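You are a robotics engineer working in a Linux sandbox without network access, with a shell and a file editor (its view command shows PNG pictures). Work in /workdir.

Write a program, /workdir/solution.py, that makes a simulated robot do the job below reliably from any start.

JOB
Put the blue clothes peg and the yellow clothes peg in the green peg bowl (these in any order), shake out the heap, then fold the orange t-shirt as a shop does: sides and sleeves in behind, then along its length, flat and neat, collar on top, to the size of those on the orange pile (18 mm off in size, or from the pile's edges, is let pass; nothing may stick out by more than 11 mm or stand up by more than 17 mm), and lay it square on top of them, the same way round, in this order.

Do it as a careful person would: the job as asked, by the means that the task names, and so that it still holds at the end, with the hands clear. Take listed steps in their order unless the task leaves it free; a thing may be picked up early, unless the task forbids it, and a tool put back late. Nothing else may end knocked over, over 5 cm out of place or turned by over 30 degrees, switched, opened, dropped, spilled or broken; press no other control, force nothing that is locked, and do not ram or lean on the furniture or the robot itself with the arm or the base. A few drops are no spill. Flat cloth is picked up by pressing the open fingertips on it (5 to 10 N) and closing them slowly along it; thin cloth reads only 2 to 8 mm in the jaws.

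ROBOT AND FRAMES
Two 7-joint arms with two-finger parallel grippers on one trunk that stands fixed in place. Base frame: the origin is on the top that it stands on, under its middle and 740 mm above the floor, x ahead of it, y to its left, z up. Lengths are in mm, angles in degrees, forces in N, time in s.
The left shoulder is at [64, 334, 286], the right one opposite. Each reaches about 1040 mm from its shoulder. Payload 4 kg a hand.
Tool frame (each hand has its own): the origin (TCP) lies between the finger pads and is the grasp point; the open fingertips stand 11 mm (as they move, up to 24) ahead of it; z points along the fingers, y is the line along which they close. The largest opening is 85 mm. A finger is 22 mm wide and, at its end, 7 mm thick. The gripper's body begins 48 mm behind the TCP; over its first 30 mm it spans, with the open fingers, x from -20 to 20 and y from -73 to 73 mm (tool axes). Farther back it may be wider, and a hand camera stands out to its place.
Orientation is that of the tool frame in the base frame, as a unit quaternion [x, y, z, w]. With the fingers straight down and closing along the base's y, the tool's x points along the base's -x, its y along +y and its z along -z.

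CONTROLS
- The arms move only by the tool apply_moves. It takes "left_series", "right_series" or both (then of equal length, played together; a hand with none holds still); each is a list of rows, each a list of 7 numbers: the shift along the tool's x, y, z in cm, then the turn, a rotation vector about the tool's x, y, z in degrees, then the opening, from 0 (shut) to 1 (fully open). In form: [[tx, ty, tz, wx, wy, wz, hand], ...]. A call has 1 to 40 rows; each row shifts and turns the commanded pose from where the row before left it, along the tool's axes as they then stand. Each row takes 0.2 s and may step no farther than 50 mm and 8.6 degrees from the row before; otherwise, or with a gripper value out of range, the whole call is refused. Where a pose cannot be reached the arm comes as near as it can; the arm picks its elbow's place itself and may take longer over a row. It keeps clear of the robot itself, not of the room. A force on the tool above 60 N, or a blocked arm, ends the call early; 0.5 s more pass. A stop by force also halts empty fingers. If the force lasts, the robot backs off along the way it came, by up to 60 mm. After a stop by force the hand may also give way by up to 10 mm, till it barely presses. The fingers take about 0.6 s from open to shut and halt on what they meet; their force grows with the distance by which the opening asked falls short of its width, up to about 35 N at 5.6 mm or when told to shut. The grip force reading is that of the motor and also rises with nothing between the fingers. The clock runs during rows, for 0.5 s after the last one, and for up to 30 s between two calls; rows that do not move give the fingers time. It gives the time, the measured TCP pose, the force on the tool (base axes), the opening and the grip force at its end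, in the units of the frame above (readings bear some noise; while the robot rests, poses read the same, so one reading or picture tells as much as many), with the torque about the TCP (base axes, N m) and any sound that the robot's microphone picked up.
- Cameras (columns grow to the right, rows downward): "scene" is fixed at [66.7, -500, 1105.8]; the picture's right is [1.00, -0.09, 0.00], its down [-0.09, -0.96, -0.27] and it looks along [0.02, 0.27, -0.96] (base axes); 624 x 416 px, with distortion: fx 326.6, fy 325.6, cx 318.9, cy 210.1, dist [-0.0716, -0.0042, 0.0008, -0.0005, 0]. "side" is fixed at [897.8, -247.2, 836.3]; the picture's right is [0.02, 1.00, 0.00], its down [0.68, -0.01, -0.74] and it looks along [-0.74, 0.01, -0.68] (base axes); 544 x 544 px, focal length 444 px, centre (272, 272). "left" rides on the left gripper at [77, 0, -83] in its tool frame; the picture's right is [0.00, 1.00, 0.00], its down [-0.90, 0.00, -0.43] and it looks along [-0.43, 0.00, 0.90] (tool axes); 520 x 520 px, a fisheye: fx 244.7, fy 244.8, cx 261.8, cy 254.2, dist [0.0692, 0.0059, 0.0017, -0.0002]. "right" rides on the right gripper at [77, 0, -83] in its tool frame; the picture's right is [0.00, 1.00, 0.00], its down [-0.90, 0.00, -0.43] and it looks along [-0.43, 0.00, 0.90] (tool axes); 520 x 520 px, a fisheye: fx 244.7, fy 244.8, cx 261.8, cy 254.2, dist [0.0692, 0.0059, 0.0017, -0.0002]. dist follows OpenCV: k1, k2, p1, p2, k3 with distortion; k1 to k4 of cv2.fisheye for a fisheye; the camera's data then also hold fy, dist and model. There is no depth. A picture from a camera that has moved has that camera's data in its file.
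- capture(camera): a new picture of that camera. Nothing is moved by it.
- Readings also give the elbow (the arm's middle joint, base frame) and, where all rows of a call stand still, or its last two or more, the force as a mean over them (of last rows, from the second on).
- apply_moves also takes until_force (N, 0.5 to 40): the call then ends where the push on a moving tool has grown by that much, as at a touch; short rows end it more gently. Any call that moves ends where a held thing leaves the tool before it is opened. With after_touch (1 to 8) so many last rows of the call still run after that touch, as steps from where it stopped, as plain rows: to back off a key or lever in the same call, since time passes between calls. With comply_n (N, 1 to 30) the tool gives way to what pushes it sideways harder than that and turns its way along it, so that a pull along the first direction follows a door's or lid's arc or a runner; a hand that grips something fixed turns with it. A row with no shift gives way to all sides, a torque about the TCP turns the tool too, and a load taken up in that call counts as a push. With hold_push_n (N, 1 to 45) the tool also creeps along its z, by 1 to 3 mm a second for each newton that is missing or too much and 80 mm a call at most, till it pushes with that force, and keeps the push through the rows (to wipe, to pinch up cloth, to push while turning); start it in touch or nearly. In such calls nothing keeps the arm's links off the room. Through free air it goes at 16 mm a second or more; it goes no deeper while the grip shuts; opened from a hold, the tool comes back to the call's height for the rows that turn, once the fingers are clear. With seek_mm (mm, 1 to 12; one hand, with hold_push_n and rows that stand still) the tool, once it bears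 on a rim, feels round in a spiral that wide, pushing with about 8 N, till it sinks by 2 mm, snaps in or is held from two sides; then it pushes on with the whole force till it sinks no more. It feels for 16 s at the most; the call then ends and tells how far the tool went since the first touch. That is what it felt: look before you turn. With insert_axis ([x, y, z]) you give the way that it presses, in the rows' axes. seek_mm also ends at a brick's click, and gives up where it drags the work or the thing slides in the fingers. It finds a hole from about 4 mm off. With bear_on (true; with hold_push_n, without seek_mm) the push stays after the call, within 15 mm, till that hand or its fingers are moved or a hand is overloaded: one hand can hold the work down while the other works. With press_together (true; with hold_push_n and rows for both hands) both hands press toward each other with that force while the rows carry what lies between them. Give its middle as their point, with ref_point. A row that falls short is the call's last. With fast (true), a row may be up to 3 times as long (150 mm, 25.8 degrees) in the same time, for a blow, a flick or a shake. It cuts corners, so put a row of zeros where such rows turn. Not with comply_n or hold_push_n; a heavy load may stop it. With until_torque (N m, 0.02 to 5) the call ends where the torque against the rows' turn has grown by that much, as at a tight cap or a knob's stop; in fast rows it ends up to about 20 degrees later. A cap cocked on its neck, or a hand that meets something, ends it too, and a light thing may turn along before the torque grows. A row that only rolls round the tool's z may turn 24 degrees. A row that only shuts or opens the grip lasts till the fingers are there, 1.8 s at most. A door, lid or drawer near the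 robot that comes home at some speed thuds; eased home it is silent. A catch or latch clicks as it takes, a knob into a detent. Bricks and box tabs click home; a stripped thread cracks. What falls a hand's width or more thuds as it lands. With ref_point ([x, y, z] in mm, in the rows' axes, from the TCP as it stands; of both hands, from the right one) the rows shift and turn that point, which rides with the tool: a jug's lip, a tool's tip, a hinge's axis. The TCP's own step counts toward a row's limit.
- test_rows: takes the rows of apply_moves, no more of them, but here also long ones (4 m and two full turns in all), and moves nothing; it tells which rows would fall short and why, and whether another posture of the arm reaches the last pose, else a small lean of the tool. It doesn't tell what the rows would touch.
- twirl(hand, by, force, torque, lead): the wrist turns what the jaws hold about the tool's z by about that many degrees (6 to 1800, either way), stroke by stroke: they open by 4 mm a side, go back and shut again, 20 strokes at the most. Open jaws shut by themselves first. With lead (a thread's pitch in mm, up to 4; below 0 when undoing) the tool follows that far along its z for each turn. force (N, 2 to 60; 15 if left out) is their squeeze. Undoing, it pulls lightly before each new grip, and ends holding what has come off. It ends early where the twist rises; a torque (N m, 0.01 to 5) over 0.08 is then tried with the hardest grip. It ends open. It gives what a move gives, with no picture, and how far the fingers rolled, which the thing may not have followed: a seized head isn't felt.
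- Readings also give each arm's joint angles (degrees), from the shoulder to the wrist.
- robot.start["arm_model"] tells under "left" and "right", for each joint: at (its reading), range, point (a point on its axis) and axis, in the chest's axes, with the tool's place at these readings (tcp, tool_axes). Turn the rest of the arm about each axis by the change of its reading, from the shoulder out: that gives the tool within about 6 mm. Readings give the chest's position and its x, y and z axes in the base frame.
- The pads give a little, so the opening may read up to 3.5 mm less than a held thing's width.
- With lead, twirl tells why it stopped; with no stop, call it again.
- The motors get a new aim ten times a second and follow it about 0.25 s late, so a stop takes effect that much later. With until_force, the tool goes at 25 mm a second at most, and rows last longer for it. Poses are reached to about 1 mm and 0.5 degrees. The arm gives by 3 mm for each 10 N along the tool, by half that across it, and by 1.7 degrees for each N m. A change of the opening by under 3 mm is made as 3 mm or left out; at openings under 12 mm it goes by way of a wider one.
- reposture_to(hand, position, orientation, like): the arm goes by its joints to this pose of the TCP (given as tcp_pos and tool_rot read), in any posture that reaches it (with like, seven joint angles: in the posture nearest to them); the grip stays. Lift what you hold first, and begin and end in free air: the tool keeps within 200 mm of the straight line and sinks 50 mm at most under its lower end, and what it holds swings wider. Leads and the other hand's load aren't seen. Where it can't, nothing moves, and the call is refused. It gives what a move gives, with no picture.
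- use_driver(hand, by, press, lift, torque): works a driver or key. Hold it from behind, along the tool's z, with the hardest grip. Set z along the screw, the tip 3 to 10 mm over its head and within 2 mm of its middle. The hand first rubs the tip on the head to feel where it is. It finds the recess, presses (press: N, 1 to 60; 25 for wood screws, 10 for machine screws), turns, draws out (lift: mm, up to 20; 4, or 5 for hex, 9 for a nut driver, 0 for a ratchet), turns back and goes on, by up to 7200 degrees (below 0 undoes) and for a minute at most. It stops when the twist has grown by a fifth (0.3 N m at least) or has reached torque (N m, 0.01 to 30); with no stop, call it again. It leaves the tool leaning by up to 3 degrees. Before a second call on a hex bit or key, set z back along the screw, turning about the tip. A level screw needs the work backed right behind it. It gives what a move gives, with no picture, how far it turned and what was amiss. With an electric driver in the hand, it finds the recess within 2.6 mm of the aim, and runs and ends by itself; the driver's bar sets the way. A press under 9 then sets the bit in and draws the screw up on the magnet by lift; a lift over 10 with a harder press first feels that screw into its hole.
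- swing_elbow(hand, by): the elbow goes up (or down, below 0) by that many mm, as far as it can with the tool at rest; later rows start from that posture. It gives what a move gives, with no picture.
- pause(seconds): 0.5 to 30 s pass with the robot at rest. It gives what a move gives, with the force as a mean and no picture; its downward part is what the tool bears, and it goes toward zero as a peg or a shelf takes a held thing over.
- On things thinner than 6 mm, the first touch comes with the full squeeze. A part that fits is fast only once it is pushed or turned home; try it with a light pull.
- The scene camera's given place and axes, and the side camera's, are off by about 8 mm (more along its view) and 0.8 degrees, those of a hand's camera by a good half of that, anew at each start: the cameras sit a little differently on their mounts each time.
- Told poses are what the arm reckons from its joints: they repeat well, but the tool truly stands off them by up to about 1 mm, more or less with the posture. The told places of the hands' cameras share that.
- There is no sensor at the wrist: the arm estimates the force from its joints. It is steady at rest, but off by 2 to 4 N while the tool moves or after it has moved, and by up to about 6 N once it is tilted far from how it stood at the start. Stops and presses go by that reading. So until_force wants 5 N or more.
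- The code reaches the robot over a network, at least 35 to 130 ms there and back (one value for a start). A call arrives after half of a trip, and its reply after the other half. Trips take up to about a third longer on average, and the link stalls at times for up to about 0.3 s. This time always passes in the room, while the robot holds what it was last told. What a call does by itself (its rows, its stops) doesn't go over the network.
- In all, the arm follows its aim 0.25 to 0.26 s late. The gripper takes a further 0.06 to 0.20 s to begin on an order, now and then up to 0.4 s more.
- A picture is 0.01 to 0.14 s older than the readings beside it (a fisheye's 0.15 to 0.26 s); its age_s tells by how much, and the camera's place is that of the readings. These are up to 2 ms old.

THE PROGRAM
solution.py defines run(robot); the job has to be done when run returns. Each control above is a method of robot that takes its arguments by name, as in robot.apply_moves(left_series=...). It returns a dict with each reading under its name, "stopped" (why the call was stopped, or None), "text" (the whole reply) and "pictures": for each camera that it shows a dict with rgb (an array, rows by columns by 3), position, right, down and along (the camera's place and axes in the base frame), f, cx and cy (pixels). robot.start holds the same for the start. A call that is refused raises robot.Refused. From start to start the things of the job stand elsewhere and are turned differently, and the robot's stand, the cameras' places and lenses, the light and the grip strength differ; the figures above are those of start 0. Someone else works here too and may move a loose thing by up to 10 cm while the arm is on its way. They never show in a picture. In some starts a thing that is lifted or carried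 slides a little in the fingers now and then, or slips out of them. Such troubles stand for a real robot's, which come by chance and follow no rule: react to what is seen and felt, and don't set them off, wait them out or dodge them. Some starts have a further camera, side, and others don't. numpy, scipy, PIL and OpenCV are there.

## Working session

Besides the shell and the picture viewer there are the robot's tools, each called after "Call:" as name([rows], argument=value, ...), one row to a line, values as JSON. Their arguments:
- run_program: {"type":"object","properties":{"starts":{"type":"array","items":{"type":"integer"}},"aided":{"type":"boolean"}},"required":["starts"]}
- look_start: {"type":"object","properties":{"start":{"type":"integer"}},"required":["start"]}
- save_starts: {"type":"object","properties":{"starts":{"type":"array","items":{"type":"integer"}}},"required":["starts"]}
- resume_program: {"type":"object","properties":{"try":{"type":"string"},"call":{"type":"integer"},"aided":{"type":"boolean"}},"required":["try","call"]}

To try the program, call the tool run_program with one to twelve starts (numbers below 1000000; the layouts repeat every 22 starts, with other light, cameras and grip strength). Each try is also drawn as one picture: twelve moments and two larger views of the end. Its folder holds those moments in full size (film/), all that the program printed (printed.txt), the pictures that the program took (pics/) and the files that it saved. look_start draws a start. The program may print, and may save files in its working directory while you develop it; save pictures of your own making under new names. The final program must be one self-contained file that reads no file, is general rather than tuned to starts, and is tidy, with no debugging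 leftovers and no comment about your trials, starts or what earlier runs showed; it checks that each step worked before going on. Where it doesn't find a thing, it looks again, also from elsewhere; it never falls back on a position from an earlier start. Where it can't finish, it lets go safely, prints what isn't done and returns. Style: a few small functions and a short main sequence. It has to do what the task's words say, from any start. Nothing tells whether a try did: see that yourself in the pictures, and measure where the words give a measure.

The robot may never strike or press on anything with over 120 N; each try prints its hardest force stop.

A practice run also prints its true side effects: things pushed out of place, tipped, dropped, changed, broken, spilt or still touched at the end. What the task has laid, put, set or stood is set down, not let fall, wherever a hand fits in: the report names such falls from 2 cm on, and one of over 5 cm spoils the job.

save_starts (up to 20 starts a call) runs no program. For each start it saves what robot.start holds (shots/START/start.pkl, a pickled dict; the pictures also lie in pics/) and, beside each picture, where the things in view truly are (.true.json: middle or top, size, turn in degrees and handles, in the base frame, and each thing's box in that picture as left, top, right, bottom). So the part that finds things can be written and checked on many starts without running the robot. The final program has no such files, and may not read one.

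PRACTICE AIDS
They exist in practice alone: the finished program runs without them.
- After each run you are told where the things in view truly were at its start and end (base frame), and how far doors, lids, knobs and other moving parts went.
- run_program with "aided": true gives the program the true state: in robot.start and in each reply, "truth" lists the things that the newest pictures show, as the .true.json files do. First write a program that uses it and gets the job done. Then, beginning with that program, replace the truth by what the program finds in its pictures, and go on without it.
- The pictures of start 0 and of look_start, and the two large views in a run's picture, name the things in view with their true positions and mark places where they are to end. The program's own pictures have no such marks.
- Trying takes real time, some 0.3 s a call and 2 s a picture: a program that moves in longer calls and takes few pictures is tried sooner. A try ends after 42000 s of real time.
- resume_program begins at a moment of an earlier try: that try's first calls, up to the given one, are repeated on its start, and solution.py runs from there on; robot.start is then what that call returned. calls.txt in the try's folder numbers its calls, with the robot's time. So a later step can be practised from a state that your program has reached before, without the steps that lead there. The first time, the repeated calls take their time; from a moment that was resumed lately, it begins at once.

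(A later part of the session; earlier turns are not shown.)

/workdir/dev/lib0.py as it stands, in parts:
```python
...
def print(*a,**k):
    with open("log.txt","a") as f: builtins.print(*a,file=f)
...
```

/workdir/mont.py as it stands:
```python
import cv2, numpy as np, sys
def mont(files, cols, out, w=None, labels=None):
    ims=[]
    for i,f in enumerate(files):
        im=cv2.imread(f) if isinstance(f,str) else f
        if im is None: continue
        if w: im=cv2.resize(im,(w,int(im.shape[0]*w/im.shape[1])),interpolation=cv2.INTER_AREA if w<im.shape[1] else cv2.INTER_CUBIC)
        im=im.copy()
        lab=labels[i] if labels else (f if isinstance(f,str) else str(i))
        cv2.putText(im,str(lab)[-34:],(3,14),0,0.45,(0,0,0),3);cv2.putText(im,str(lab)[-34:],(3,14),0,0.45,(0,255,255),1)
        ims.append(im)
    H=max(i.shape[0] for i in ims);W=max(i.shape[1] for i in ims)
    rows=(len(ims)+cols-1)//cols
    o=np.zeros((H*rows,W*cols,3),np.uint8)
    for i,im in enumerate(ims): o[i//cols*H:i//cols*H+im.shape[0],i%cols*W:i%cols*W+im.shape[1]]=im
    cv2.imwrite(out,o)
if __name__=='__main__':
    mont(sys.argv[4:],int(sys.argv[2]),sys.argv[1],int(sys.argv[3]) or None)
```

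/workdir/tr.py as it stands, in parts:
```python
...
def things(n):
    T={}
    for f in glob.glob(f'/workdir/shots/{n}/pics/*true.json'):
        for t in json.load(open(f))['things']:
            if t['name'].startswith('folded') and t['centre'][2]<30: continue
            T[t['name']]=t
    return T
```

```bash
cd /workdir && cat src/e_pegs.py src/f_cloth.py src/g_spread.py
```

```text
# ---------------------------------------------------------------- pegs

def take_peg(rig, eyes, colour, peg):
    """Looks at the peg from close by and grips it across; returns the hand that holds it."""
    rots = [aim(peg.axis + half, -90) for half in (0, 180)]
    hand, _ = rig.one([[touching(peg.middle - 50 * rot[:, 0], 150, rot, 36), touching(peg.middle, 12, rot, 36)] for rot in rots])
    rig.wait(0.5)
    peg = find_peg([eyes.snap(hand)], near(peg.middle, 70), colour)
    if peg is None or peg.size[0] < 55:
        raise Setback(f"the {colour} peg has moved")
    yaw = heading(rig.rot(hand)[:, 0])
    rot = aim(yaw + (peg.axis - yaw + 90) % 180 - 90, -90)
    rig.go({hand: [touching(peg.middle, 75, rot, 36), touching(peg.middle, 32, rot, 36, rows=2)]})
    rig.move({hand: [touching(peg.middle, 0, rot, 36)]}, pace=2.5, until_force=6)
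    floor = rig.tip(hand)[2]
    rig.go({hand: [touching(peg.middle, floor + 3, rot, 36), Step(opening=10, rows=4), Step(rows=3)]})
    rig.go({hand: [Step(rig.pos(hand) + 140 * UP, rows=5)]})
    if not 11 < rig.opening(hand) < 26:
        raise Setback(f"the {colour} peg is not in the jaws")
    return hand


def lower_into_bowl(rig, eyes, hand, bowl, offset):
    """Sets the held peg down in the bowl, lying along y, this far ahead of the middle."""
    rots = [aim(yaw, -90) for yaw in (-90, 90)]
    for _ in range(3):
        rig.one([[touching(bowl.middle - CAMERA * rot[:, 0], 170, rot, 10), touching(bowl.middle, 20, rot, 10)] for rot in rots], [hand])
        rig.wait(0.5)
        before, bowl = bowl, eyes.find("bowl", lambda views: find_bowl(views, eyes.top), [eyes.snap(hand)])
        if np.linalg.norm(bowl.middle - before.middle) < 15:
            break
    spot, rot = bowl.middle + vec(offset, 0, 0), rig.rot(hand)
    rig.go({hand: [touching(spot, 95, rot, 10), touching(spot, 60, rot, 10, rows=2)]})
    rig.move({hand: [touching(spot, 6, rot, 10)]}, pace=2.5, until_force=5)
    rig.go({hand: [Step(rig.pos(hand) + UP, opening=26, rows=3), Step(rows=2), Step(rig.pos(hand) + 60 * UP, rows=4), touching(spot, 170, rot, 26)]})


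def stow_peg(rig, eyes, colour, offset):
    """One attempt at a peg; true if it lies in the bowl already."""
    bowl = eyes.find("bowl", lambda views: find_bowl(views, eyes.top), eyes.latest)
    peg = eyes.find(colour + " peg", lambda views: find_peg([v for v in views if v.camera in HANDS], eyes.top, colour), eyes.latest)
    if np.linalg.norm((peg.middle - bowl.middle)[:2]) < bowl.size[0] / 3:
        return True
    hand = take_peg(rig, eyes, colour, peg)
    lower_into_bowl(rig, eyes, hand, bowl, offset)
    eyes.latest = eyes.look({hand: rig.tip(hand)}, height=260)
    return False


def put_back(rig, eyes):
    """After a setback, sets down a peg that is still held, lifts the hands and looks round."""
    for hand in HANDS:
        if rig.holds(hand):
            rig.move({hand: [touching(rig.tip(hand), 2, rig.rot(hand), rig.asked[hand])]}, pace=5, until_force=5)
    open_hands(rig, HANDS)
    eyes.latest = eyes.look_round()


def stow_pegs(rig, eyes):
    """Goes on until both pegs are seen in the bowl."""
    for _ in range(8):
        try:
            if all(stow_peg(rig, eyes, colour, offset) for colour, offset in (("blue", -13), ("yellow", 13))):
                return
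        except Setback as setback:
            print("Taking the peg anew:", setback)
            put_back(rig, eyes)
    raise Setback("a peg does not get into the bowl")


# ---------------------------------------------------------------- board

def board_under(pile, bowl):
    """The least that the board must cover to bear pile and bowl; its axis points to the pile's left."""
    left = max(pile.local(bowl.middle)[1] + bowl.size[0] / 2, pile.size[1] / 2)
    return Box(pile.point(0, (left - pile.size[1] / 2) / 2), pile.axis + 90, vec(left + pile.size[1] / 2, pile.size[0]))


def push_board(rig, board, shift):
    """Sets two fingertips on the table behind the board and slides it along."""
    ahead, length = unit(shift), np.linalg.norm(shift)
    lengthwise = toward(board.axis) * np.sign(ahead @ toward(board.axis))
    rim = board.middle - (0.6 * ahead + 0.4 * lengthwise) * board.size[0] / 2
    start, end = rim - 65 * ahead, rim + (length - 20) * ahead
    rots = [turn(vec(0, 1, 0), lean) @ aim(heading(ahead) + half, -90) for lean in (0, 3) for half in (0, 180)]
    hand, way = rig.one([[touching(start, 160, rot, JAWS), touching(start, 25, rot, JAWS), touching(start, 6, rot, JAWS),
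                          touching(end, 6, rot, JAWS), touching(end - 12 * ahead, 10, rot, JAWS), touching(end - 25 * ahead, 160, rot, JAWS)] for rot in rots])
    rig.go({hand: way[:1]})
    if not rig.move({hand: way[1:2]}, until_force=8):
        raise Setback("there is no room beside the board")
    rig.go({hand: way[2:3]}, pace=20)
    rig.go({hand: way[3:]})


def see_pile(eyes, pile):
    views = eyes.look_at(pile.middle)
    return eyes.find("pile", lambda seen: find_pile(seen, near(pile.middle, 300)), views), views


def slide_board(rig, eyes, pile, goal):
    """Slides the board until the pile stands at the goal; returns the pile as it is seen there."""
    for _ in range(5):
        pile, views = see_pile(eyes, pile)
        shift = at(goal - pile.middle, 0)
        if abs(shift @ toward(pile.axis + 90)) < 15:
            break
        shift *= 0.6 if np.linalg.norm(shift) > 280 else 1
        bowl = eyes.find("bowl", lambda seen: find_bowl(seen, near(pile.middle, 400)), views)
        push_board(rig, board_under(pile, bowl), shift)
        pile = pile._replace(middle=pile.middle + shift)
    return pile


# ---------------------------------------------------------------- handling cloth

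Bar = namedtuple("Bar", "middle height facing half lean splay opening rows", defaults=(0, 0, 0, 1))


def bar_end(bar, side, half_turn):
    """The step for the hand at one end of the line between two pinches; the jaws close across that line."""
    across = toward(bar.facing + 90)
    rot = turn(across, bar.lean) @ turn(toward(bar.facing), -side * bar.splay) @ aim(bar.facing + 90 * side + half_turn, -90)
    return touching(at(bar.middle, 0) + side * bar.half * across, bar.height, rot, bar.opening, bar.rows)


def bar_on(first, second, facing):
    """The bar between two points on the table, facing as nearly this way as it can."""
    turned = (heading(second - first) - facing) % 180 - 90
    return Bar((at(first, 0) + at(second, 0)) / 2, 0, facing + turned, np.linalg.norm(second - first) / 2)


def descent(bar, opening=40):
    return [bar._replace(height=bar.height + above, opening=opening, rows=rows) for above, rows in ((170, 1), (70, 1), (9, 2), (0, 2))]


def begin_bars(rig, routes):
    return rig.both([{hand: [[bar_end(bar, swap * SIDE[hand], half_turn) for bar in bars] for half_turn in (0, 180)] for hand in HANDS}
                     for bars in routes for swap in (1, -1)])


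def part(ways, first, last=None):
    return {hand: way[first:last] for hand, way in ways.items()}


def pinch(rig, ways):
    """Presses the open fingertips on the cloth and closes them; returns the rest of the ways."""
    rig.go(part(ways, 0, 1))
    free = {hand: rig.force(hand)[2] for hand in ways}
    rig.go(part(ways, 1, 2))
    for _ in range(3):
        room = {hand: rig.pos(hand)[2] - way[2].pos[2] - 11 * abs(way[2].rot[2, 0]) for hand, way in ways.items()}
        sink = {hand: min(room[hand] - 0.5, 5, (7 - rig.force(hand)[2] + free[hand]) * 0.6) for hand in ways}
        if max(np.abs(list(sink.values()))) < 2:
            break
        rig.go({hand: [Step(rig.pos(hand) - sink[hand] * UP)] for hand in ways})
    rig.go({hand: [Step(rig.pos(hand) + 2 * UP, opening=0), Step(rows=2)] for hand in ways})
    return part(ways, 3)


def carry(rig, ways, pace=48.0):
    rig.go(ways, pace)
    if not all(rig.holds(hand) for hand in ways):
        raise Setback("the shirt is not in the jaws")


def shake(rig, hands, swing, times):
    places = {hand: rig.pos(hand) for hand in hands}
    rig.move({hand: [Step(place + swing), Step(), Step(place), Step()] * times + [Step(rows=2)] for hand, place in places.items()}, pace=145)


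def stretch(rig, most):
    """Draws the hands apart until the cloth between them is taut; returns half their distance."""
    line = unit(rig.tip("left") - rig.tip("right"))
    slack = max(most - np.linalg.norm(rig.tip("left") - rig.tip("right")), 0) / 2
    rig.move({hand: [Step(rig.pos(hand) + SIDE[hand] * slack * line)] for hand in HANDS}, pace=5, until_force=5)
    return np.linalg.norm(rig.tip("left") - rig.tip("right")) / 2


def widened(ways, by):
    """Two hands' ways, each so much farther from the other."""
    return {hand: [own._replace(pos=own.pos + by * unit(at(own.pos - other.pos, 0))) for own, other in zip(way, ways[OTHER[hand]])]
            for hand, way in ways.items()}


def letting_go(bar, drift):
    return [bar._replace(middle=bar.middle + drift, height=bar.height + 5, opening=36, rows=3),
            bar._replace(middle=bar.middle + 2 * drift, height=bar.height + 50, opening=50, rows=2),
            bar._replace(middle=bar.middle + 2 * drift, height=bar.height + 180, opening=50)]


# ---------------------------------------------------------------- shaking out

SHIRT = vec(472, 346)


class Bench(namedtuple("Bench", "free hem axis far")):
    """Where the shirt is worked: the free cells, the place and heading for its hem, and how far out it may be flung."""

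    def point(self, short):
        return self.hem - short * toward(self.axis)


def extremity(mask, direction):
    """A place to pinch just inside the point that lies farthest this way."""
    cells = GRID[mask]
    return at(cells[np.linalg.norm(cells - cells[np.argmax(cells @ toward(direction)[:2])], axis=1) < 30].mean(0), 0)


def hem_heading(mask):
    """The heading toward the hem, if that shows as a straight edge with square corners."""
    cells, fills = GRID[mask], {}
    for direction in range(0, 360, 3):
        along, across = (cells @ turn(UP, direction)[:2, :2]).T
        end = across[along > along.max() - 110]
        if np.ptp(end) < 1.1 * SHIRT[1] and np.ptp(along) > 220:
            fills[direction] = len(end) * CELL ** 2 / 110 / max(np.ptp(end), SHIRT[1])
    if max(fills.values(), default=0) > 0.87:
        return max(fills, key=fills.get)


def outline(mask, axis):
    """The box along the straight sides of the shirt's lower part, from the hem to the collar."""
    frame = Box(vec(0, 0, 0), axis, None)
    along, across = frame.local(GRID[mask]).T
    marks = along.min() + np.linspace(0.1, 0.53, 20) * np.ptp(along)
    sides = np.array([np.percentile(across[np.abs(along - mark) < 5], [0, 100]) for mark in marks])
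    slope, offset = np.polyfit(marks, sides.mean(1), 1)
    frame = Box(frame.point(0, offset), axis + np.degrees(slope), None)
    along, across = frame.local(GRID[mask]).T
    hem, collar = np.percentile(along[np.abs(across) < 80], [0.1, 99.9])
    return Box(frame.point((hem + collar) / 2, 0), frame.axis, vec(collar - hem, np.median(np.diff(sides))))


def lies_flat(mask, shirt):
    """Whether the body shows in its full size, with both shoulders."""
    along, across = np.moveaxis(shirt.local(GRID), 2, 0)
    body = shirt.holds(GRID, -12) & (along + 0.45 * np.abs(across) < shirt.size[0] / 2 - 8) & (along < shirt.size[0] / 2 - 25)
    return (np.abs(shirt.size - SHIRT) < 20).all() and area(body & ~mask) < 300


def laying(run, height):
    """Distances from the end, heights and leans of a back swing that lands the low end first, and of the draw after it."""
    return [(run, height, 25), (run + 145, height, 38), (run + 145, height, 38), (run + 145, height - 75, 38),
            (run + 95, height - 175, 35), (45, 45, 5), (0, 12, 0)]


def lay_down(rig, ways):
    carry(rig, part(ways, 0, -5), 149)
    carry(rig, part(ways, -5, -3))
    rig.go(part(ways, -3))


def drawing_out(bench, yaw, run):
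    """The way on which one hand lays the hanging shirt out along the table."""
    end, rot = bench.point(30), aim(yaw, -90)
    way = [touching(bench.point(30 + short), z, turn(toward(bench.axis + 90), 1.3 * lean) @ rot) for short, z, lean in laying(run, 630)]
    return way + [touching(end, 18, rot, 36, 3), touching(end, 65, rot, 50, 2), touching(end, 200, rot, 50)]


def trail(rig, bench, point, facing):
    """Lifts the shirt by one pinch, shakes it and draws it out."""
    bars = descent(Bar(point, point[2], facing, 0), 45) + [Bar(point, point[2] + 200, facing, 0)]
    hand, way = rig.one([[bar_end(bar, 1, half_turn) for bar in bars] + drawing_out(bench, yaw, run)
                         for yaw, run in ((0, 480), (-60, 480), (60, 480), (-60, 250)) for half_turn in (0, 180)])
    ways = pinch(rig, {hand: way})
    carry(rig, part(ways, 0, 2), 70)
    shake(rig, [hand], 90 * UP, 2)
    lay_down(rig, part(ways, 2))


def fling(rig, grip, routes, widest):
    """Lifts the shirt by two pinches to the start of a route, draws it taut, shakes it and lays it behind the hands."""
    def whole(route):
        rise = [Bar(*[a + share * (b - a) for a, b in zip(grip, route[0])])._replace(height=height * route[0].height)
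                for share, height in ((0, 0.25), (0.25, 0.6), (0.5, 0.8), (0.75, 0.95))]
        return descent(grip) + rise + route + letting_go(route[-1], 0)

    ways = pinch(rig, begin_bars(rig, [whole(route) for route in routes]))
    carry(rig, part(ways, 0, 5), 70)
    ways = widened(part(ways, 4), stretch(rig, widest) - grip.half - 8)
    rig.go(part(ways, 0, 1))
    shake(rig, HANDS, 70 * unit(routes[0][-1].middle - routes[0][0].middle) + 40 * UP, 2)
    lay_down(rig, part(ways, 1))


def by_a_corner(rig, bench, mask, variety=0):
    """Takes the corner that points to the nearer arm, or one so many degrees farther round."""
    middle = at(GRID[mask].mean(0), 0)
    foot = rig.chain["left" if middle[1] > 200 else "right"].foot
    handy = mask & grown(bench.free, -30) & near(foot, 760) & ~near(foot, 115) & ~near(vec(0, 0), 190)
    if not handy.any():
        raise Setback("the shirt is out of reach")
    direction = heading(foot - middle) + variety
    trail(rig, bench, extremity(handy, direction), direction - 90)


def by_the_end(rig, bench, mask):
    trail(rig, bench, extremity(mask, bench.axis + 180), bench.axis - 90)


def fling_inward(rig, bench, first, second, drop):
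    """Lays the shirt toward the robot, so that what hung lowest, this far below the hands, lies farthest out."""
    grip = bar_on(first, second, 0)
    hang = Bar(vec(bench.far, -330, 0), drop + 70, 0, grip.half, -17)
    end = Bar(vec(170, -330, 0), 18, 0, grip.half)
    fling(rig, grip, [[hang, hang._replace(height=drop, rows=2), end._replace(height=max(18, drop - bench.far + 160)), end]], 640)


def by_both_ends(rig, bench, mask):
    fling_inward(rig, bench, extremity(mask, bench.axis + 180), extremity(mask, bench.axis), 330)


def by_the_sleeves(rig, bench, mask):
    tip = extremity(mask, 0)
    other = max((extremity(mask, direction) for direction in (100, -100)), key=lambda p: np.linalg.norm(p - tip))
    fling_inward(rig, bench, tip, other, 400)


def by_the_hem(rig, bench, mask, turn_over=False):
    """Swings the collar out behind the hands and draws the hem to its place."""
    hem = bench.axis + wrapped(hem_heading(mask) - bench.axis)
    along = GRID @ toward(hem)[:2]
    grip = bar_on(*[extremity(mask & (along > along[mask].max() - 110), hem + side) for side in (40, -40)], hem)
    routes = [[Bar(bench.point(short), z, bench.axis + spin, grip.half, -lean if spin else lean) for short, z, lean in laying(250, 515)]
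              for spin in ((180, -180) if turn_over else (0, 180, -180))]
    fling(rig, grip, routes, 420)


def next_hold(bench, mask, done):
    """How to take the shirt up next, given its shape and the holds so far."""
    if hem_heading(mask) is not None and done[-3:] != [by_the_hem] * 3:
        return by_the_hem
    if done[-1:] in ([by_a_corner], [by_the_end]):
        return by_both_ends if np.ptp(GRID[mask] @ toward(bench.axis)[:2]) > 495 or done[-2:] == [by_the_end] * 2 else by_the_end
    return by_the_sleeves if done[-1:] == [by_both_ends] else by_a_corner


def see_shirt(eyes, bench):
    views = eyes.look({"left": bench.point(150), "right": bench.point(520)}) + [eyes.snap("scene")]
    return eyes.find("shirt", lambda seen: find_shirt(seen, bench.free), views)


def retrieve(rig, bench):
    """After a setback, lays out on the table what still hangs from a hand."""
    bearers = [hand for hand in HANDS if rig.holds(hand) and rig.tip(hand)[2] > 60][-1:]
    open_hands(rig, [hand for hand in HANDS if hand not in bearers])
    if bearers:
        hand, way = rig.one([drawing_out(bench, yaw, run) for run in (480, 250) for yaw in (0, -90, 90, 180)], bearers)
        lay_down(rig, {hand: way})


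def shake_out(rig, eyes, bench):
    """Works the shirt until it lies flat, print up, in its place; returns its outline."""
    done = []
    while len(done) < 24:
        mask, mark = see_shirt(eyes, bench)
        hem = hem_heading(mask)
        shirt = None if hem is None else outline(mask, hem - 180)
        flat = shirt is not None and lies_flat(mask, shirt)
        if flat and area(mark) > 800 and abs(hem - bench.axis) < 12 and abs(shirt.local(bench.point(220))[1]) < 40:
            return shirt
        hold = next_hold(bench, mask, done)
        manner = {by_a_corner: [150 * done.count(hold)], by_the_hem: [flat and area(mark) <= 800]}.get(hold, [])
        done.append(hold)
        try:
            hold(rig, bench, mask, *manner)
        except Setback as setback:
            print("Taking the shirt anew:", setback)
            done.append(None)
            retrieve(rig, bench)
    raise Setback("the shirt does not come to lie flat")
```

```bash
cd /workdir && cat src/h_fold.py src/i_main.py; cat dev/spy.py dev/util.py; cat mx.sh sv.sh sh.sh; cat t3.py
```

```text
# ---------------------------------------------------------------- folding

ROLL = 13.0


def tuck(rig, shirt, offset):
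    """Lifts the shirt along a line so far from its middle and lets the side beyond it fall in behind."""
    out = toward(shirt.axis + 90 * np.sign(offset))
    grip = bar_on(shirt.point(28 - shirt.size[0] / 2, offset), shirt.point(shirt.size[0] / 2 - 42, offset), heading(out))
    held = grip._replace(half=grip.half + 4)
    down = held._replace(middle=held.middle + 12 * out, height=7, rows=2)
    route = [held._replace(middle=held.middle - 165 * out, height=175), held._replace(height=25), down]
    ways = pinch(rig, begin_bars(rig, [descent(grip) + route + letting_go(down, 8 * out)]))
    carry(rig, part(ways, 0, 3), 40)
    rig.go(part(ways, 3))


def see_folded(eyes, bench, axis, width, slack):
    """The outline of the shirt, which should be about this wide and have nothing beyond its left side."""
    mask, mark = see_shirt(eyes, bench)
    shirt = outline(mask, axis)
    beyond = mask & (shirt.local(GRID)[..., 1] > shirt.size[1] / 2 + 9)
    if abs(shirt.size[1] - width) > slack or abs(shirt.size[0] - SHIRT[0] - 10) > 20 or area(beyond) > 150 or area(mark) < 800:
        raise Setback("a side has not folded in neatly")
    return shirt, mask


def fold_sides(rig, eyes, bench, shirt, width):
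    """Folds both sides and sleeves in behind; returns the outline of the strip."""
    tuck(rig, shirt, (width - ROLL) / 2)
    shirt, _ = see_folded(eyes, bench, shirt.axis, (width + SHIRT[1]) / 2, 22)
    tuck(rig, shirt, shirt.size[1] / 2 - width + ROLL)
    strip, mask = see_folded(eyes, bench, shirt.axis, width, 9)
    if area(mask & ~strip.holds(GRID, 9)) > 150:
        raise Setback("a sleeve sticks out")
    return strip


def lay_on_pile(rig, strip, pile):
    """Lifts the strip across its middle, so that it hangs folded, and lays it on the pile, loose ends first."""
    grip = Bar(strip.point(5, 0), 0, strip.axis + 180, 55, 0, 18)
    facing = grip.facing + wrapped(pile.axis - grip.facing)

    def over(along, height, lean, splay):
        return Bar(pile.point(along, 0), pile.middle[2] + height, facing, grip.half, lean, splay)

    route = [grip._replace(height=90), grip._replace(height=260, splay=22),
             Bar(grip.middle + vec(30, -20, 0), 290, (grip.facing + facing) / 2, grip.half, 0, 22),
             Bar(grip.middle + vec(30, 0, 0), 310, facing, grip.half, 20, 22),
             over(-112, 255, 30, 22), over(-112, 222, 30, 22), over(39, 87, 22, 22), over(86, 40, 20, 18), over(104, 20, 20, 18)]
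    ways = pinch(rig, begin_bars(rig, [descent(grip, 50) + route + letting_go(route[-1], 8 * toward(facing))]))
    carry(rig, part(ways, 0, 5))
    carry(rig, part(ways, 5, -3), 40)
    rig.go(part(ways, -3))


def pat(rig, point, floor):
    """Presses a bump down with both fingertips."""
    hand, way = rig.one([[touching(point, z, aim(yaw, -90), 24) for z in (200, point[2] + 8, floor, 200)] for yaw in (0, 90, -90)])
    rig.go({hand: way[:1]})
    rig.move({hand: way[1:2]}, pace=5, until_force=8)
    rig.go({hand: way[2:]})


def check_stack(rig, eyes, pile):
    """Pats the shirt flat where it needs that, and makes sure that it lies square on the pile."""
    for pats in range(3):
        views = eyes.look_at(pile.middle)
        stack = find_pile(views, near(pile.middle, 250))
        if stack is None or stack.middle[2] < pile.middle[2] + 10:
            raise Setback("the shirt does not lie folded on the pile")
        points = relief(views, stack._replace(middle=at(stack.middle, pile.middle[2]), size=stack.size - 30))
        rise = np.ptp(np.percentile(points[:, 2], [50, 99])) if len(points) else 0
        if rise < 10 or pats == 2:
            break
        pat(rig, points[points[:, 2].argmax()], pile.middle[2] + 8)
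    edges = np.abs(pile.local(stack.middle)) + np.abs(stack.size - pile.size - 10) / 2
    loose = blobs(cloth(views, stack.middle[2] - 7) & near(pile.middle, 250), 0)[0] & ~stack.holds(GRID, 13)
    if edges.max() > 14 or abs(wrapped(stack.axis - pile.axis)) > 6 or area(loose) > 100 or rise > 16:
        raise Setback("the shirt does not lie neatly on the pile")


def clear_pile(rig, eyes, bench, pile):
    """Takes the shirt off the pile, if it lies there."""
    points = relief(eyes.look_at(pile.middle), pile._replace(size=pile.size - 60))
    raised = points[points[:, 2] > pile.middle[2] + 16]
    if len(raised) > 60:
        corner = raised[np.argmax(raised @ toward(pile.axis - 120))]
        trail(rig, bench, at(corner, pile.middle[2] + 6), pile.axis)


# ---------------------------------------------------------------- the job

def make_room(rig, eyes, pile):
    """Finds a place to spread the shirt, beside the board or where that stood; returns it and the pile as it then stands."""
    foot = rig.chain["right"].foot
    far = min(GRID[eyes.top & (np.abs(GRID[..., 1] - foot[1]) < 5)][:, 0].max() - 60, 480)
    hem, axis = at(pile.point(180, -345), 0), pile.axis
    if np.linalg.norm(hem - rig.chain["left"].foot) > 790:
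        pile = slide_board(rig, eyes, pile, vec(max(pile.middle[0], 325), max(pile.middle[1], 304), 0))
        hem = vec(min(far - 115, 345), pile.middle[1] - 160, 0)
        axis = heading(hem - vec(max(hem[0], foot[0] + 235), foot[1], 0))
    return Bench(eyes.top & ~pile.holds(GRID, 15), hem, axis, far), pile


def stack_shirt(rig, eyes, bench, pile, attempts=4):
    """Shakes the shirt out, folds it and lays it on the pile; begins anew where the result is not neat."""
    for left in reversed(range(attempts)):
        shirt = shake_out(rig, eyes, bench)
        try:
            strip = fold_sides(rig, eyes, bench, shirt, pile.size[1] - 5)
            pile = see_pile(eyes, pile)[0]
            lay_on_pile(rig, strip, pile)
            return check_stack(rig, eyes, pile)
        except Setback as setback:
            if not left:
                raise
            print("Folding anew:", setback)
            retrieve(rig, bench)
            clear_pile(rig, eyes, bench, pile)


def run(robot):
    rig = Rig(robot)
    undone = ["the pegs are not in the bowl", "the shirt is not folded neatly on the pile"]
    try:
        eyes = Eyes(rig)
        home = eyes.find("pile", lambda views: find_pile(views, eyes.top), eyes.latest)
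        stow_pegs(rig, eyes)
        undone.pop(0)
        bench, pile = make_room(rig, eyes, home)
        try:
            stack_shirt(rig, eyes, bench, pile)
            undone = ["the board is not back in its place"]
        finally:
            retrieve(rig, bench)
            slide_board(rig, eyes, pile, home.middle)
    except (Setback, robot.Refused) as trouble:
        open_hands(rig, HANDS)
        print(f"Not done: {' and '.join(undone)} ({trouble}).")


MODEL={'left': {'at': [46.03, 36.11, 3.66, 42.81, -2.17, 101.08, 136.5], 'range': [[-175.0, 175.0], [-126.0, 126.0], [-175.0, 175.0], [2.0, 145.0], [-175.0, 175.0], [-117.0, 117.0], [-175.0, 175.0]], 'point': [[60.0, 330.0, -128.3], [63.9, 333.7, 0.0], [154.5, 248.9, 170.0], [236.3, 155.0, 339.7], [380.3, 9.6, 379.7], [455.6, -62.0, 400.2], [455.6, -62.2, 232.7]], 'axis': [[0.0, 0.0, -1.0], [0.7197, 0.6943, 0.0], [0.4092, -0.4241, 0.8079], [0.6824, 0.7301, 0.0376], [0.7118, -0.6753, 0.193], [0.6882, 0.7255, 0.0004], [0.0009, -0.0003, -1.0]], 'slides': [False, False, False, False, False, False, False], 'tcp': [455.8, -62.2, 90.7], 'tool_axes': [[-1.0, -0.0002, -0.0009], [-0.0002, 1.0, -0.0003], [0.0009, -0.0003, -1.0]]}, 'right': {'at': [-4.93, 27.28, 40.69, 75.53, -17.42, 83.31, -135.69], 'range': [[-175.0, 175.0], [-126.0, 126.0], [-175.0, 175.0], [2.0, 145.0], [-175.0, 175.0], [-117.0, 117.0], [-175.0, 175.0]], 'point': [[60.0, -330.0, -128.3], [59.5, -335.4, 0.0], [155.0, -350.0, 187.0], [255.2, -353.8, 372.1], [407.3, -494.1, 346.4], [482.6, -567.6, 334.2], [482.8, -567.9, 166.8]], 'axis': [[0.0, 0.0, 1.0], [0.0859, 0.9963, 0.0], [-0.4566, 0.0394, -0.8888], [0.6425, 0.7057, -0.2988], [-0.71, 0.6948, 0.1144], [0.6993, 0.7148, -0.0014], [-0.0006, 0.0025, 1.0]], 'slides': [False, False, False, False, False, False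, False], 'tcp': [482.9, -568.2, 24.7], 'tool_axes': [[-1.0, 0.0011, -0.0006], [0.0011, 1.0, -0.0025], [0.0006, -0.0025, -1.0]]}}
import time, json, traceback
def log(*a):
    with open("log.txt","a") as f: print(*a,file=f)
def I(v): return np.round(np.asarray(v,float)).astype(int).tolist()
class Spy:
    def __init__(s,robot):
        s.r=robot; s.start=dict(robot.start); s.start.setdefault('arm_model',MODEL); s.Refused=robot.Refused; s.t0=time.time(); s.n=0; s.last=s.start; s.things={}; s.note(s.start)
    def note(s,r,quiet=False):
        for t in r.get('truth') or []:
            if t['name']=='folded orange t-shirt' and t['centre'][2]<30: continue
            s.things[t['name']]=t
            if t['name']=='orange t-shirt':
                line=f"      T {I(t['own_corners'])} neck {I(t['neck'])} open {t['lies_open']} top {t['top_z']} C{I(np.array(t['corners'])[:,:2])}".replace(', ',',')
                if line!=s.__dict__.get("line") and not quiet: log(line)
                s.line=line
    def __getattr__(s,name):
        def call(**kw):
            s.n+=1
            try: r=getattr(s.r,name)(**kw)
            except s.Refused as e: log(s.n,name,'REFUSED',e); raise
            if name=='test_rows': return r
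            r={**{k:v for k,v in s.last.items() if k not in('truth','arm_model')},**r}; s.last=r
            hs=[h for h in HANDS if h+'_series' in kw or kw.get('hand')==h]
            log(f"{s.n} [{r['clock']:.0f}|{time.time()-s.t0:.0f}] {name[:5]} {kw.get('camera','')}",(r['stopped'] or '')[:90],*[f"{h[0].upper()}{I(r[h+'_tcp_pos'])} o{r[h+'_opening']} F{I(r[h+'_contact_force'])} q{I(r[h+'_joint angles'])}".replace(', ',',') for h in hs])
            s.note(r,name=="capture")
            with open('texts.txt','a') as f: print(s.n,name,[l for l in r.get('text','').split('\n') if not l.startswith(('left_','right_','chest','clock'))],file=f)
            if name=='capture':
                with open('caps.jsonl','a') as f: print(json.dumps({'n':s.n,'camera':kw['camera'],**{k:v for k,v in r.items() if k not in('pictures','text')}},default=lambda o:np.asarray(o).tolist()),file=f)
            return r
        return call
_plan=Rig.plan
def plan_logged(self,hand,ways,*a,**k):
    t=time.process_time(); p=_plan(self,hand,ways,*a,**k)
    log('   plan',hand,'room %.2f'%p.room,'way',[i for i,w in enumerate(ways) if w is p.way],'of',len(ways),'cpu %.2f'%(time.process_time()-t)); return p
Rig.plan=plan_logged
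SPY=[]
def begin(robot):
    spy=Spy(robot); rig=Rig(spy); SPY.append(spy)
    for h in HANDS:
        if rig.opening(h)<16: rig.asked[h]=0.
    return rig,spy

def B(b): return None if b is None else f"{I(b.middle)} ax{b.axis:.1f} {I(b.size)}"
def logged(name,fmt=B):
    f=globals()[name]
    def g(*a,**k):
        r=f(*a,**k); log('   >',name,fmt(r)); return r
    globals()[name]=g
for _n in ('find_table','find_pile','find_bowl','find_peg'): logged(_n)
def tell(spy):
    for k,t in spy.things.items():
        if 'yaw' in t: log('   TRUE',k,I(t['centre']),t['yaw'],t['tilt'])
def guarded(f):
    def run(robot):
        try: f(robot)
        except Exception: log(traceback.format_exc())
    return run
def keep(eyes):
    json.dump({k:v.tolist() for k,v in eyes.mounts.items()},open('mounts.json','w'))
    json.dump([eyes.table.middle.tolist(),eyes.table.axis,eyes.table.size.tolist()],open('table.json','w'))
NSHOT=[0]
def shot(views,mask=None,pts=(),text='',lines=()):
    acc=0;w=0
    for v in views:
        c,s=v.top(4); k=s[...,None]*(1 if v.camera in HANDS else 1e-3); acc=acc+(np.exp(c)-4)*k; w=w+k
    im=np.ascontiguousarray(np.clip(acc/(w+1e-9),0,255).astype(np.uint8)[::-1,::-1,::-1])
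    px=lambda p:(int(round(GRID.shape[1]-1-(p[1]-GRID[0,0,1])/CELL)),int(round(GRID.shape[0]-1-(p[0]-GRID[0,0,0])/CELL)))
    if mask is not None: im[(mask&~ndimage.binary_erosion(mask))[::-1,::-1]]=(255,255,0)
    for P in lines: cv2.polylines(im,[np.array([px(p) for p in P])],True,(0,255,0),1,cv2.LINE_AA)
    for p in pts: cv2.circle(im,px(p),5,(255,0,0),2)
    t=SPY[0].things.get('orange t-shirt')
    if t:
        for p,l in zip(t['own_corners']+[t['neck']],'hHSsN'): u,v=px(p); cv2.putText(im,l,(u-5,v+5),0,.5,(0,0,0),2)
        text+=f" open {t['lies_open']} top {t['top_z']:.0f}"
    im=im[110:480,150:830].copy(); NSHOT[0]+=1
    cv2.putText(im,f"{SPY[0].n}: {text}",(3,362),0,.6,(0,0,0),4);cv2.putText(im,f"{SPY[0].n}: {text}",(3,362),0,.6,(255,255,255),1)
    cv2.imwrite(f'v{NSHOT[0]:02d}.png',im)
    if mask is not None: np.savez_compressed(f'm{NSHOT[0]:02d}.npz',mask=mask,truth=json.dumps(t),n=SPY[0].n,text=text)
def pegs(rig,eyes):
    for c,o in (('blue',-13),('yellow',13)):
        for k in range(4):
            try:
                if stow_peg(rig,eyes,c,o): break
            except Setback as e:
                log('SETBACK',e); eyes.latest=eyes.look_round()
def old_eyes(rig):
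    e=Eyes.__new__(Eyes); e.rig=rig; e.mounts={k:np.array(v) for k,v in MOUNTS.items()}
    e.table=Box(np.array(TABLE[0]),TABLE[1],np.array(TABLE[2])); e.top=e.table.holds(GRID,10); keep(e); return e
def corners(b): return [b.point(i*b.size[0]/2,j*b.size[1]/2) for i,j in((1,1),(1,-1),(-1,-1),(-1,1))]
def profile(rig,eyes,p,hand='right',az=90,dist=300,z=170):
    rig.one([[Step(at(at(p,0)-dist*toward(az),z),aim(az,-48,180),85)],[Step(at(at(p,0)-dist*toward(az),z-70),aim(az,-25,0),85)]][1:],[hand]); rig.wait(.5); eyes.snap(hand)
_fs=find_shirt
def find_shirt(V,free):
    r=_fs(V,free)
    if r is not None:
        m,w=r; h=hem_heading(m); s=outline(m,-90 if h is None else h-180)
        log('SHIRT',h,B(s),'print',area(w),I(s.local(GRID[w].mean(0))) if w.any() else ''); shot(V,m,[],f'{LAST[0]} hem {h} {I(s.size)}',[corners(s)])
    return r
LAST=['']
def named(name):
    f=globals()[name]
    def g(*a,**k):
        log('STEP',name); LAST[0]=name[-7:]; return f(*a,**k)
    globals()[name]=g
for _n in ('by_a_corner','by_the_end','by_both_ends','by_the_sleeves','by_the_hem','tuck','lay_on_pile'): named(_n)
def side(rig):
    try: rig.robot.capture(camera='side')
    except Exception: pass
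def close_shot(views,p,height,name,lines=()):
    g=np.stack(np.meshgrid(np.arange(170,-170,-.7)+p[0],np.arange(170,-170,-.7)+p[1],indexing='ij'),-1); ims=[]
    for v in views:
        if v.camera not in HANDS: continue
        c,r=v.pixels(np.dstack([g,np.full(g.shape[:2],height)])); im=np.ascontiguousarray(cv2.remap(v.rgb,c,r,cv2.INTER_CUBIC).clip(0,255).astype(np.uint8)[...,::-1])
        px=lambda q:(int((170+p[1]-q[1])/.7),int((170+p[0]-q[0])/.7))
        for P in lines: cv2.polylines(im,[np.array([px(q) for q in P])],True,(0,255,0),1,cv2.LINE_AA)
        t=SPY[0].things.get('orange t-shirt')
        if t:
            for q in t['corners']: cv2.circle(im,px(q),3,(255,0,0),-1)
            for q,l in zip(t['own_corners']+[t['neck']],'hHSsN'): u,w=px(q); cv2.putText(im,l,(u-5,w+5),0,.5,(0,0,0),2)
            cv2.putText(im,f"top {t['top_z']}",(5,478),0,.6,(255,255,255),2)
        ims.append(im)
    cv2.imwrite(name+'.png',np.hstack(ims))
def true_pile(spy):
    t=spy.things.get('folded orange t-shirt')
    return [corners(Box(vec(*t['centre']),t['yaw']-90,vec(244,215)))] if t else []
def stepwise(rig,ways,cuts,pace):
    for a,b in zip(cuts,cuts[1:]):
        carry(rig,part(ways,a,b),pace); side(rig)
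def resumed(robot):
    rig,spy=begin(robot); eyes=old_eyes(rig)
    pile=Box(vec(340,311,49),0.2,vec(229,210))
    edge=eyes.table.middle[0]+eyes.table.size[0]/2
    return rig,spy,eyes,pile,Bench(eyes.top&~pile.holds(GRID,15),min(edge-171,345),min(edge-50,480),pile.middle[1]-160)
#!/bin/bash
# mx.sh eN [run whose calibration to embed]
cd /workdir; (cat src/*.py dev/spy.py dev/util.py; [ -n "$2" ] && echo "MOUNTS=$(cat runs/$2/mounts.json)" && echo "TABLE=$(cat runs/$2/table.json)"; cat dev/$1.py) > solution.py; python3 -m py_compile solution.py; date
#!/bin/bash
# sv.sh RUN cols width [glob]
cd /workdir; date; for d in runs/$1*; do echo "$d $(tail -1 $d/calls.txt | cut -c1-40) $(grep -a 'SETB\|Setback:\|Error' $d/log.txt | cut -c1-110 | tr '\n' '|')"; done
python3 mont.py pics/t.png ${2:-5} ${3:-390} $(ls runs/$1*/${4:-v*}.png)
#!/bin/bash
# sh.sh RUN : log and montage of side views + close shots
cd /workdir; date; d=$(ls -d runs/$1* | head -1); grep -a " T \|find_pile\|Error\|Setb\|SHIRT" $d/log.txt | cut -c7-200 | tail -${2:-6}
python3 - $d <<'PY'
import sys,glob,cv2,numpy as np,os
d=sys.argv[1]
S=[cv2.resize(cv2.imread(f)[270:544,330:544],(380,486),interpolation=cv2.INTER_CUBIC) for f in sorted(glob.glob(d+'/pics/*_side.png'))]
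C=[cv2.imread(f) for f in sorted(glob.glob(d+'/end*.png'))]
cv2.imwrite('pics/t.png',np.hstack(S[:1]+S[-1:]+C))
PY
from off import *
from tr import things
import sys
VERB[0]=.25
def attempt_(name,f,*a):
    try: f(*a); print(name,'ok',end='; ')
    except Setback as e: print(name,'SETBACK',e)
M=lambda r,k: np.load(f'runs/040_start{r}/m{k:02d}.npz')['mask']
class E: pass
def slide_board(rig,eyes,pile,goal): return pile._replace(middle=at(goal,48)+vec(0,6,0))
import off; off.slide_board=slide_board
for n in map(int,sys.argv[1:]):
    r=Rig(Fake(n)); Z={c:np.zeros(6) for c in ('left','right','scene')}
    rig=mock(n); e=Eyes.__new__(Eyes); e.rig=rig; e.learn_table([View(r.state['pictures'][c],c,Z,r.body(c)) for c in Z]); e.snap=lambda c:None
    t=[x for f in glob.glob(f'shots/{n}/pics/*true.json') for x in (lambda j:j if isinstance(j,list) else j['things'])(json.load(open(f))) if x['name'].startswith('folded') and x['centre'][2]>30][0]
    bench,pile=make_room(rig,e,Box(at(t['centre'],48),t['yaw']-91,vec(230,206)))
    print('\n==',n,'table',I(e.table.middle),round(e.table.axis),I(e.table.size),'bench',I(bench.hem),round(bench.axis),bench.far,'pile',I(pile.middle),pile.axis)
    def box(short,l,w): return Box(bench.point(short),bench.axis+180,vec(l,w))
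    attempt_('round',e.look_round); attempt_('see',e.look,{"left": bench.point(150), "right": bench.point(520)})
    flat=box(220,472,346)
    for name,f,m in (('corner',by_a_corner,M(1,1) if n!=15 else near(vec(590,-370),95)),('end',by_the_end,box(240,450,90).holds(GRID)),('D',by_both_ends,box(280,530,90).holds(GRID)),('S',by_the_sleeves,np.roll(M(1,4),int(bench.far-470)//2,0)),('H',by_the_hem,np.roll(M(1,5),int(bench.far-470)//2,0)),('H2',by_the_hem,flat.holds(GRID)&~near(bench.point(460),120))):
        attempt_(name,f,rig,bench,m)
    attempt_('flip',by_the_hem,rig,bench,m,True)
    attempt_('t1',tuck,rig,flat,94); attempt_('t2',tuck,rig,flat,-88); attempt_('look',e.look_at,pile.middle)
    attempt_('lay',lay_on_pile,rig,flat,pile)
    for a,c in((-90,90),(-90,-90),(90,0)): attempt_('pat',pat,rig,pile.point(a,c)+40*UP,56)
    attempt_('off',trail,rig,bench,pile.point(-85,-70),pile.axis)
```

```bash
cd /workdir && cat off.py; ls; ls shots; cat tr.py
```

```text
import pickle,glob,time
for f in sorted(glob.glob('/workdir/src/*.py')): exec(open(f).read())
class Fake:
    Refused=KeyError
    def __init__(s,n=0): s.start=pickle.load(open(f'/workdir/shots/{n}/start.pkl','rb'))
def I(v): return np.round(np.asarray(v,float)).astype(int).tolist()
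import cam, json, os
from mont import mont
def views(run,mounts=None,sel=slice(None),side=False):
    d=f'/workdir/runs/{run}'; n=int(run.split('start')[1])
    if mounts is None:
        mounts={c:np.zeros(6) for c in ('left','right','scene','side')}
        if os.path.exists(d+'/mounts.json'): mounts.update({k:np.array(v) for k,v in json.load(open(d+'/mounts.json')).items()})
    rig=Rig(Fake(n%22)); caps=[json.loads(l) for l in open(d+'/caps.jsonl')]
    F=sorted(glob.glob(d+'/pics/*.png')); k=len(F)-len(caps); out=[]
    for i,f in list(enumerate(F))[sel]:
        c=f[:-4].split('_')[-1]
        if c=='side' and not side: continue
        if i>=k: rig.state=caps[i-k]
        v=View(cam.load(f),c,mounts,rig.body(c)); v.file=f; v.state=rig.state; out.append(v)
    return out
def px(p): return (int(round(GRID.shape[1]-1-(p[1]-GRID[0,0,1])/CELL)),int(round(GRID.shape[0]-1-(p[0]-GRID[0,0,0])/CELL)))
def poly(im,P,col=(0,255,0),closed=True): cv2.polylines(im,[np.array([px(p) for p in P])],closed,col,1,cv2.LINE_AA)
def edge(im,m,col=(255,255,0)): im[show(m&~ndimage.binary_erosion(m))]=col
def show(im):  # x up, y left
    return np.ascontiguousarray(im[::-1,::-1])
def rgbtop(v,z=0):
    c,s=v.top(z); return show((np.clip(np.exp(c)-4,0,255)*s[...,None]).astype(np.uint8)[...,::-1])
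def grey(a,lo,hi): return show(cv2.cvtColor(np.clip((np.nan_to_num(a,nan=lo)-lo)/(hi-lo)*255,0,255).astype(np.uint8),cv2.COLOR_GRAY2BGR))
class Mock(Fake):
    """kinematics only"""
    def __init__(s,n=0):
        Fake.__init__(s,n); s.s={k:v for k,v in s.start.items() if k!='pictures'}; s.s['stopped']=None; s.rig=Rig(s); s.t=0
    def put(s,h,q):
        p,R,_,_=s.rig.chain[h].place(q); s.s=dict(s.s); s.s[h+'_tcp_pos']=p[0].tolist(); s.s[h+'_tool_rot']=Rotation.from_matrix(R[0]).as_quat().tolist(); s.s[h+'_joint angles']=np.degrees(q[0]).tolist()
    def apply_moves(s,**k):
        for h in HANDS:
            if h+'_series' in k:
                s.rig.state=s.s; p,R,q=s.rig.pos(h),s.rig.rot(h),s.rig.joints(h)
                for r in k[h+'_series']:
                    p=p+R@vec(*r[:3])*10; R=R@Rotation.from_rotvec(np.radians(r[3:6])).as_matrix(); q,_=s.rig.chain[h].solve(q,p,R,5)
                s.put(h,q); s.s[h+'_opening']=max(r[6]*85,3); n=len(k[h+'_series'])
        s.t+=n*.2+.5; return s.s
    def reposture_to(s,hand,position,orientation,like): s.put(hand,np.radians([like])); s.t+=6; return s.s
    def pause(s,seconds): return s.s
def why(rig,hand,plan,others=None):
    ch=rig.chain[hand]
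    if plan.posture is None: print('   no posture'); return
    q=plan.posture[None]; pos,rot=sampled(plan.way); out=[]
    for k in range(len(pos)):
        q,m=ch.solve(q,pos[k],rot[k],3); o=None if others is None else others[min(k,len(others)-1)]
        out.append((rig.room(hand,q,o)[0][0] if m[0]<6 else -m[0]/20,k/8,m[0],rig.room(hand,q,None)[0][0],I(np.degrees(q[0])),I(pos[k]),I(100*rot[k][:,2])))
    w=min(out); print('   %s room %.2f at leg %.2f miss %.0f alone %.2f q%s p%s z%s'%(hand,*w))
_begin=Rig.begin
VERB=[0.5]
def begin_v(self,plans):
    for h,p in plans.items():
        if p.room<VERB[0]: why(self,h,p,plans[OTHER[h]].track if len(plans)>1 else self.standing(OTHER[h]))
    return _begin(self,plans)
Rig.begin=begin_v
def mock(n=0):
    rig=Rig(Mock(n)); rig.stand_aside('right'); rig.stand_aside('left'); return rig
def attempt_(name,f,*a):
    rig=a[0]; t=rig.robot.t; c=time.time(); print(name)
    try: f(*a); print('  ok sim %.1f cpu %.1f'%(rig.robot.t-t,time.time()-c))
    except Setback as e: print('  SETBACK',e)
__pycache__
cam.py
cs.py
dev
hm.py
k.py
mk.sh
mont.py
mx.sh
off.py
pics
py
runs
sh.sh
shots
show.sh
solution.py
src
start0
sv.sh
t1.py
t10.py
t11.py
t12.py
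t13.py
t2.py
t3.py
t4.py
t5.py
t6.py
t7.py
t8.py
t9.py
tr.py
tv.py
0
1
10
11
12
13
14
15
16
17
18
19
2
20
21
22
23
3
4
44
5
6
7
8
9
import glob,json,numpy as np
def things(n):
    T={}
    for f in glob.glob(f'/workdir/shots/{n}/pics/*true.json'):
        for t in json.load(open(f))['things']:
            if t['name'].startswith('folded') and t['centre'][2]<30: continue
            T[t['name']]=t
    return T
```

Call:
look_start(start=15)

```text
clock: 0.0
left_tcp_pos: [443.2, 124.5, 300.6]
left_tool_rot: [-0.001, 1.0, 0.0, 0.0]
left_contact_force: [0.0, 0.0, 0.0]
left_torque: [0.0, 0.0, 0.0]
left_opening: 85.3
left_grip_force: 0.0
left_joint angles: [3.0, 22.0, -36.6, 85.0, 13.2, 77.4, 139.4]
left_elbow: [214.0, 329.0, 677.0]
right_tcp_pos: [490.7, -233.7, 272.1]
right_tool_rot: [-0.001, 1.0, 0.001, 0.001]
right_contact_force: [0.0, 0.0, 0.0]
right_torque: [0.0, 0.0, 0.0]
right_opening: 85.3
right_grip_force: 0.1
right_joint angles: [-27.5, 35.0, -67.8, 87.3, 32.7, 79.7, 137.6]
right_elbow: [266.1, -448.0, 633.9]
chest position: [0.2, -0.0, 285.8]
chest axes: [[1.0, 0.0004, 0.0], [-0.0004, 1.0, 0.0], [0.0, 0.0, 1.0]]
pictures: runs/051_start15/pics/000_scene.png, runs/051_start15/pics/000_right.png, runs/051_start15/pics/000_left.png, runs/051_start15/pics/000_side.png
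```

```bash
cd /workdir && python3 mont.py pics/t.png 2 700 runs/051_start15/pics/000_scene.png runs/051_start15/pics/000_side.png; cat > t14.py <<'E'
from tr import things
import numpy as np
for n in range(22):
    T=things(n)
    f=lambda k:[int(x) for x in T[k]['centre'][:2]] if k in T and 'centre' in T[k] else None
    p=T.get('folded orange t-shirt')
    print(n,'pile',f('folded orange t-shirt'),p and p['yaw'],'heap',f('orange t-shirt'),'bowl',[f(k) for k in T if 'bowl' in k],'pegs',[f(k) for k in T if 'clothes peg' in k], [k for k in T if not any(w in k for w in('peg','shirt'))])
E
./py t14.py
```

```text
0 pile [308, -146] 94.0 heap [16, -687] bowl [[211, 41]] pegs [[331, 47], [391, 51]] []
1 pile [296, -84] 100.0 heap [154, -597] bowl [[183, 93]] pegs [[301, 111], [361, 120]] []
2 pile [344, -175] 96.0 heap [141, -650] bowl [[260, 8]] pegs [[363, 19], [423, 24]] []
3 pile [346, -186] 88.0 heap [88, -721] bowl [[271, 10]] pegs [[390, 4], [469, 14]] []
4 pile [340, -92] 91.0 heap [84, -629] bowl [[255, 100]] pegs [[375, 100], [438, 124]] []
5 pile [297, -242] 89.0 heap [47, -755] bowl [[218, -47]] pegs [[330, -58], [398, -53]] []
6 pile [363, -151] 89.0 heap [78, -630] bowl [[286, 45]] pegs [[406, 39], [481, 56]] []
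7 pile [286, -82] 92.0 heap [20, -582] bowl [[223, 112]] pegs [[318, 110], [390, 124]] []
8 pile [313, -136] 97.0 heap [159, -632] bowl [[209, 46]] pegs [[328, 59], [388, 65]] []
9 pile [351, -90] 99.0 heap [128, -570] bowl [[231, 100]] pegs [[359, 105], [419, 113]] []
10 pile [360, -195] 93.0 heap [100, -706] bowl [[267, -6]] pegs [[387, -2], [447, 35]] []
11 pile [292, -245] 91.0 heap [15, -792] bowl [[209, -52]] pegs [[329, -53], [389, -54]] []
12 pile [370, -92] 102.0 heap [205, -622] bowl [[251, 82]] pegs [[355, 122], [429, 114]] []
13 pile [364, -116] 98.0 heap [87, -670] bowl [[278, 80]] pegs [[376, 78], [436, 85]] []
14 pile [237, -125] 94.0 heap [35, -627] bowl [[142, 63]] pegs [[244, 76], [322, 72]] []
15 pile [313, 98] 137.0 heap [589, -372] bowl [[115, 170]] pegs [[198, 256], [240, 300]] []
16 pile [293, -89] 91.0 heap [26, -627] bowl [[225, 117]] pegs [[323, 127], [389, 103]] []
17 pile [378, -83] 96.0 heap [71, -594] bowl [[287, 91]] pegs [[397, 112], [457, 117]] []
18 pile [380, -145] 93.0 heap [74, -672] bowl [[288, 44]] pegs [[408, 49], [468, 51]] []
19 pile [336, -189] 96.0 heap [64, -714] bowl [[234, -5]] pegs [[341, 27], [434, 17]] []
20 pile [323, -226] 90.0 heap [77, -725] bowl [[241, -32]] pegs [[361, -34], [421, -35]] []
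21 pile [338, -100] 90.0 heap [106, -557] bowl [[256, 93]] pegs [[379, 121], [436, 91]] []
```

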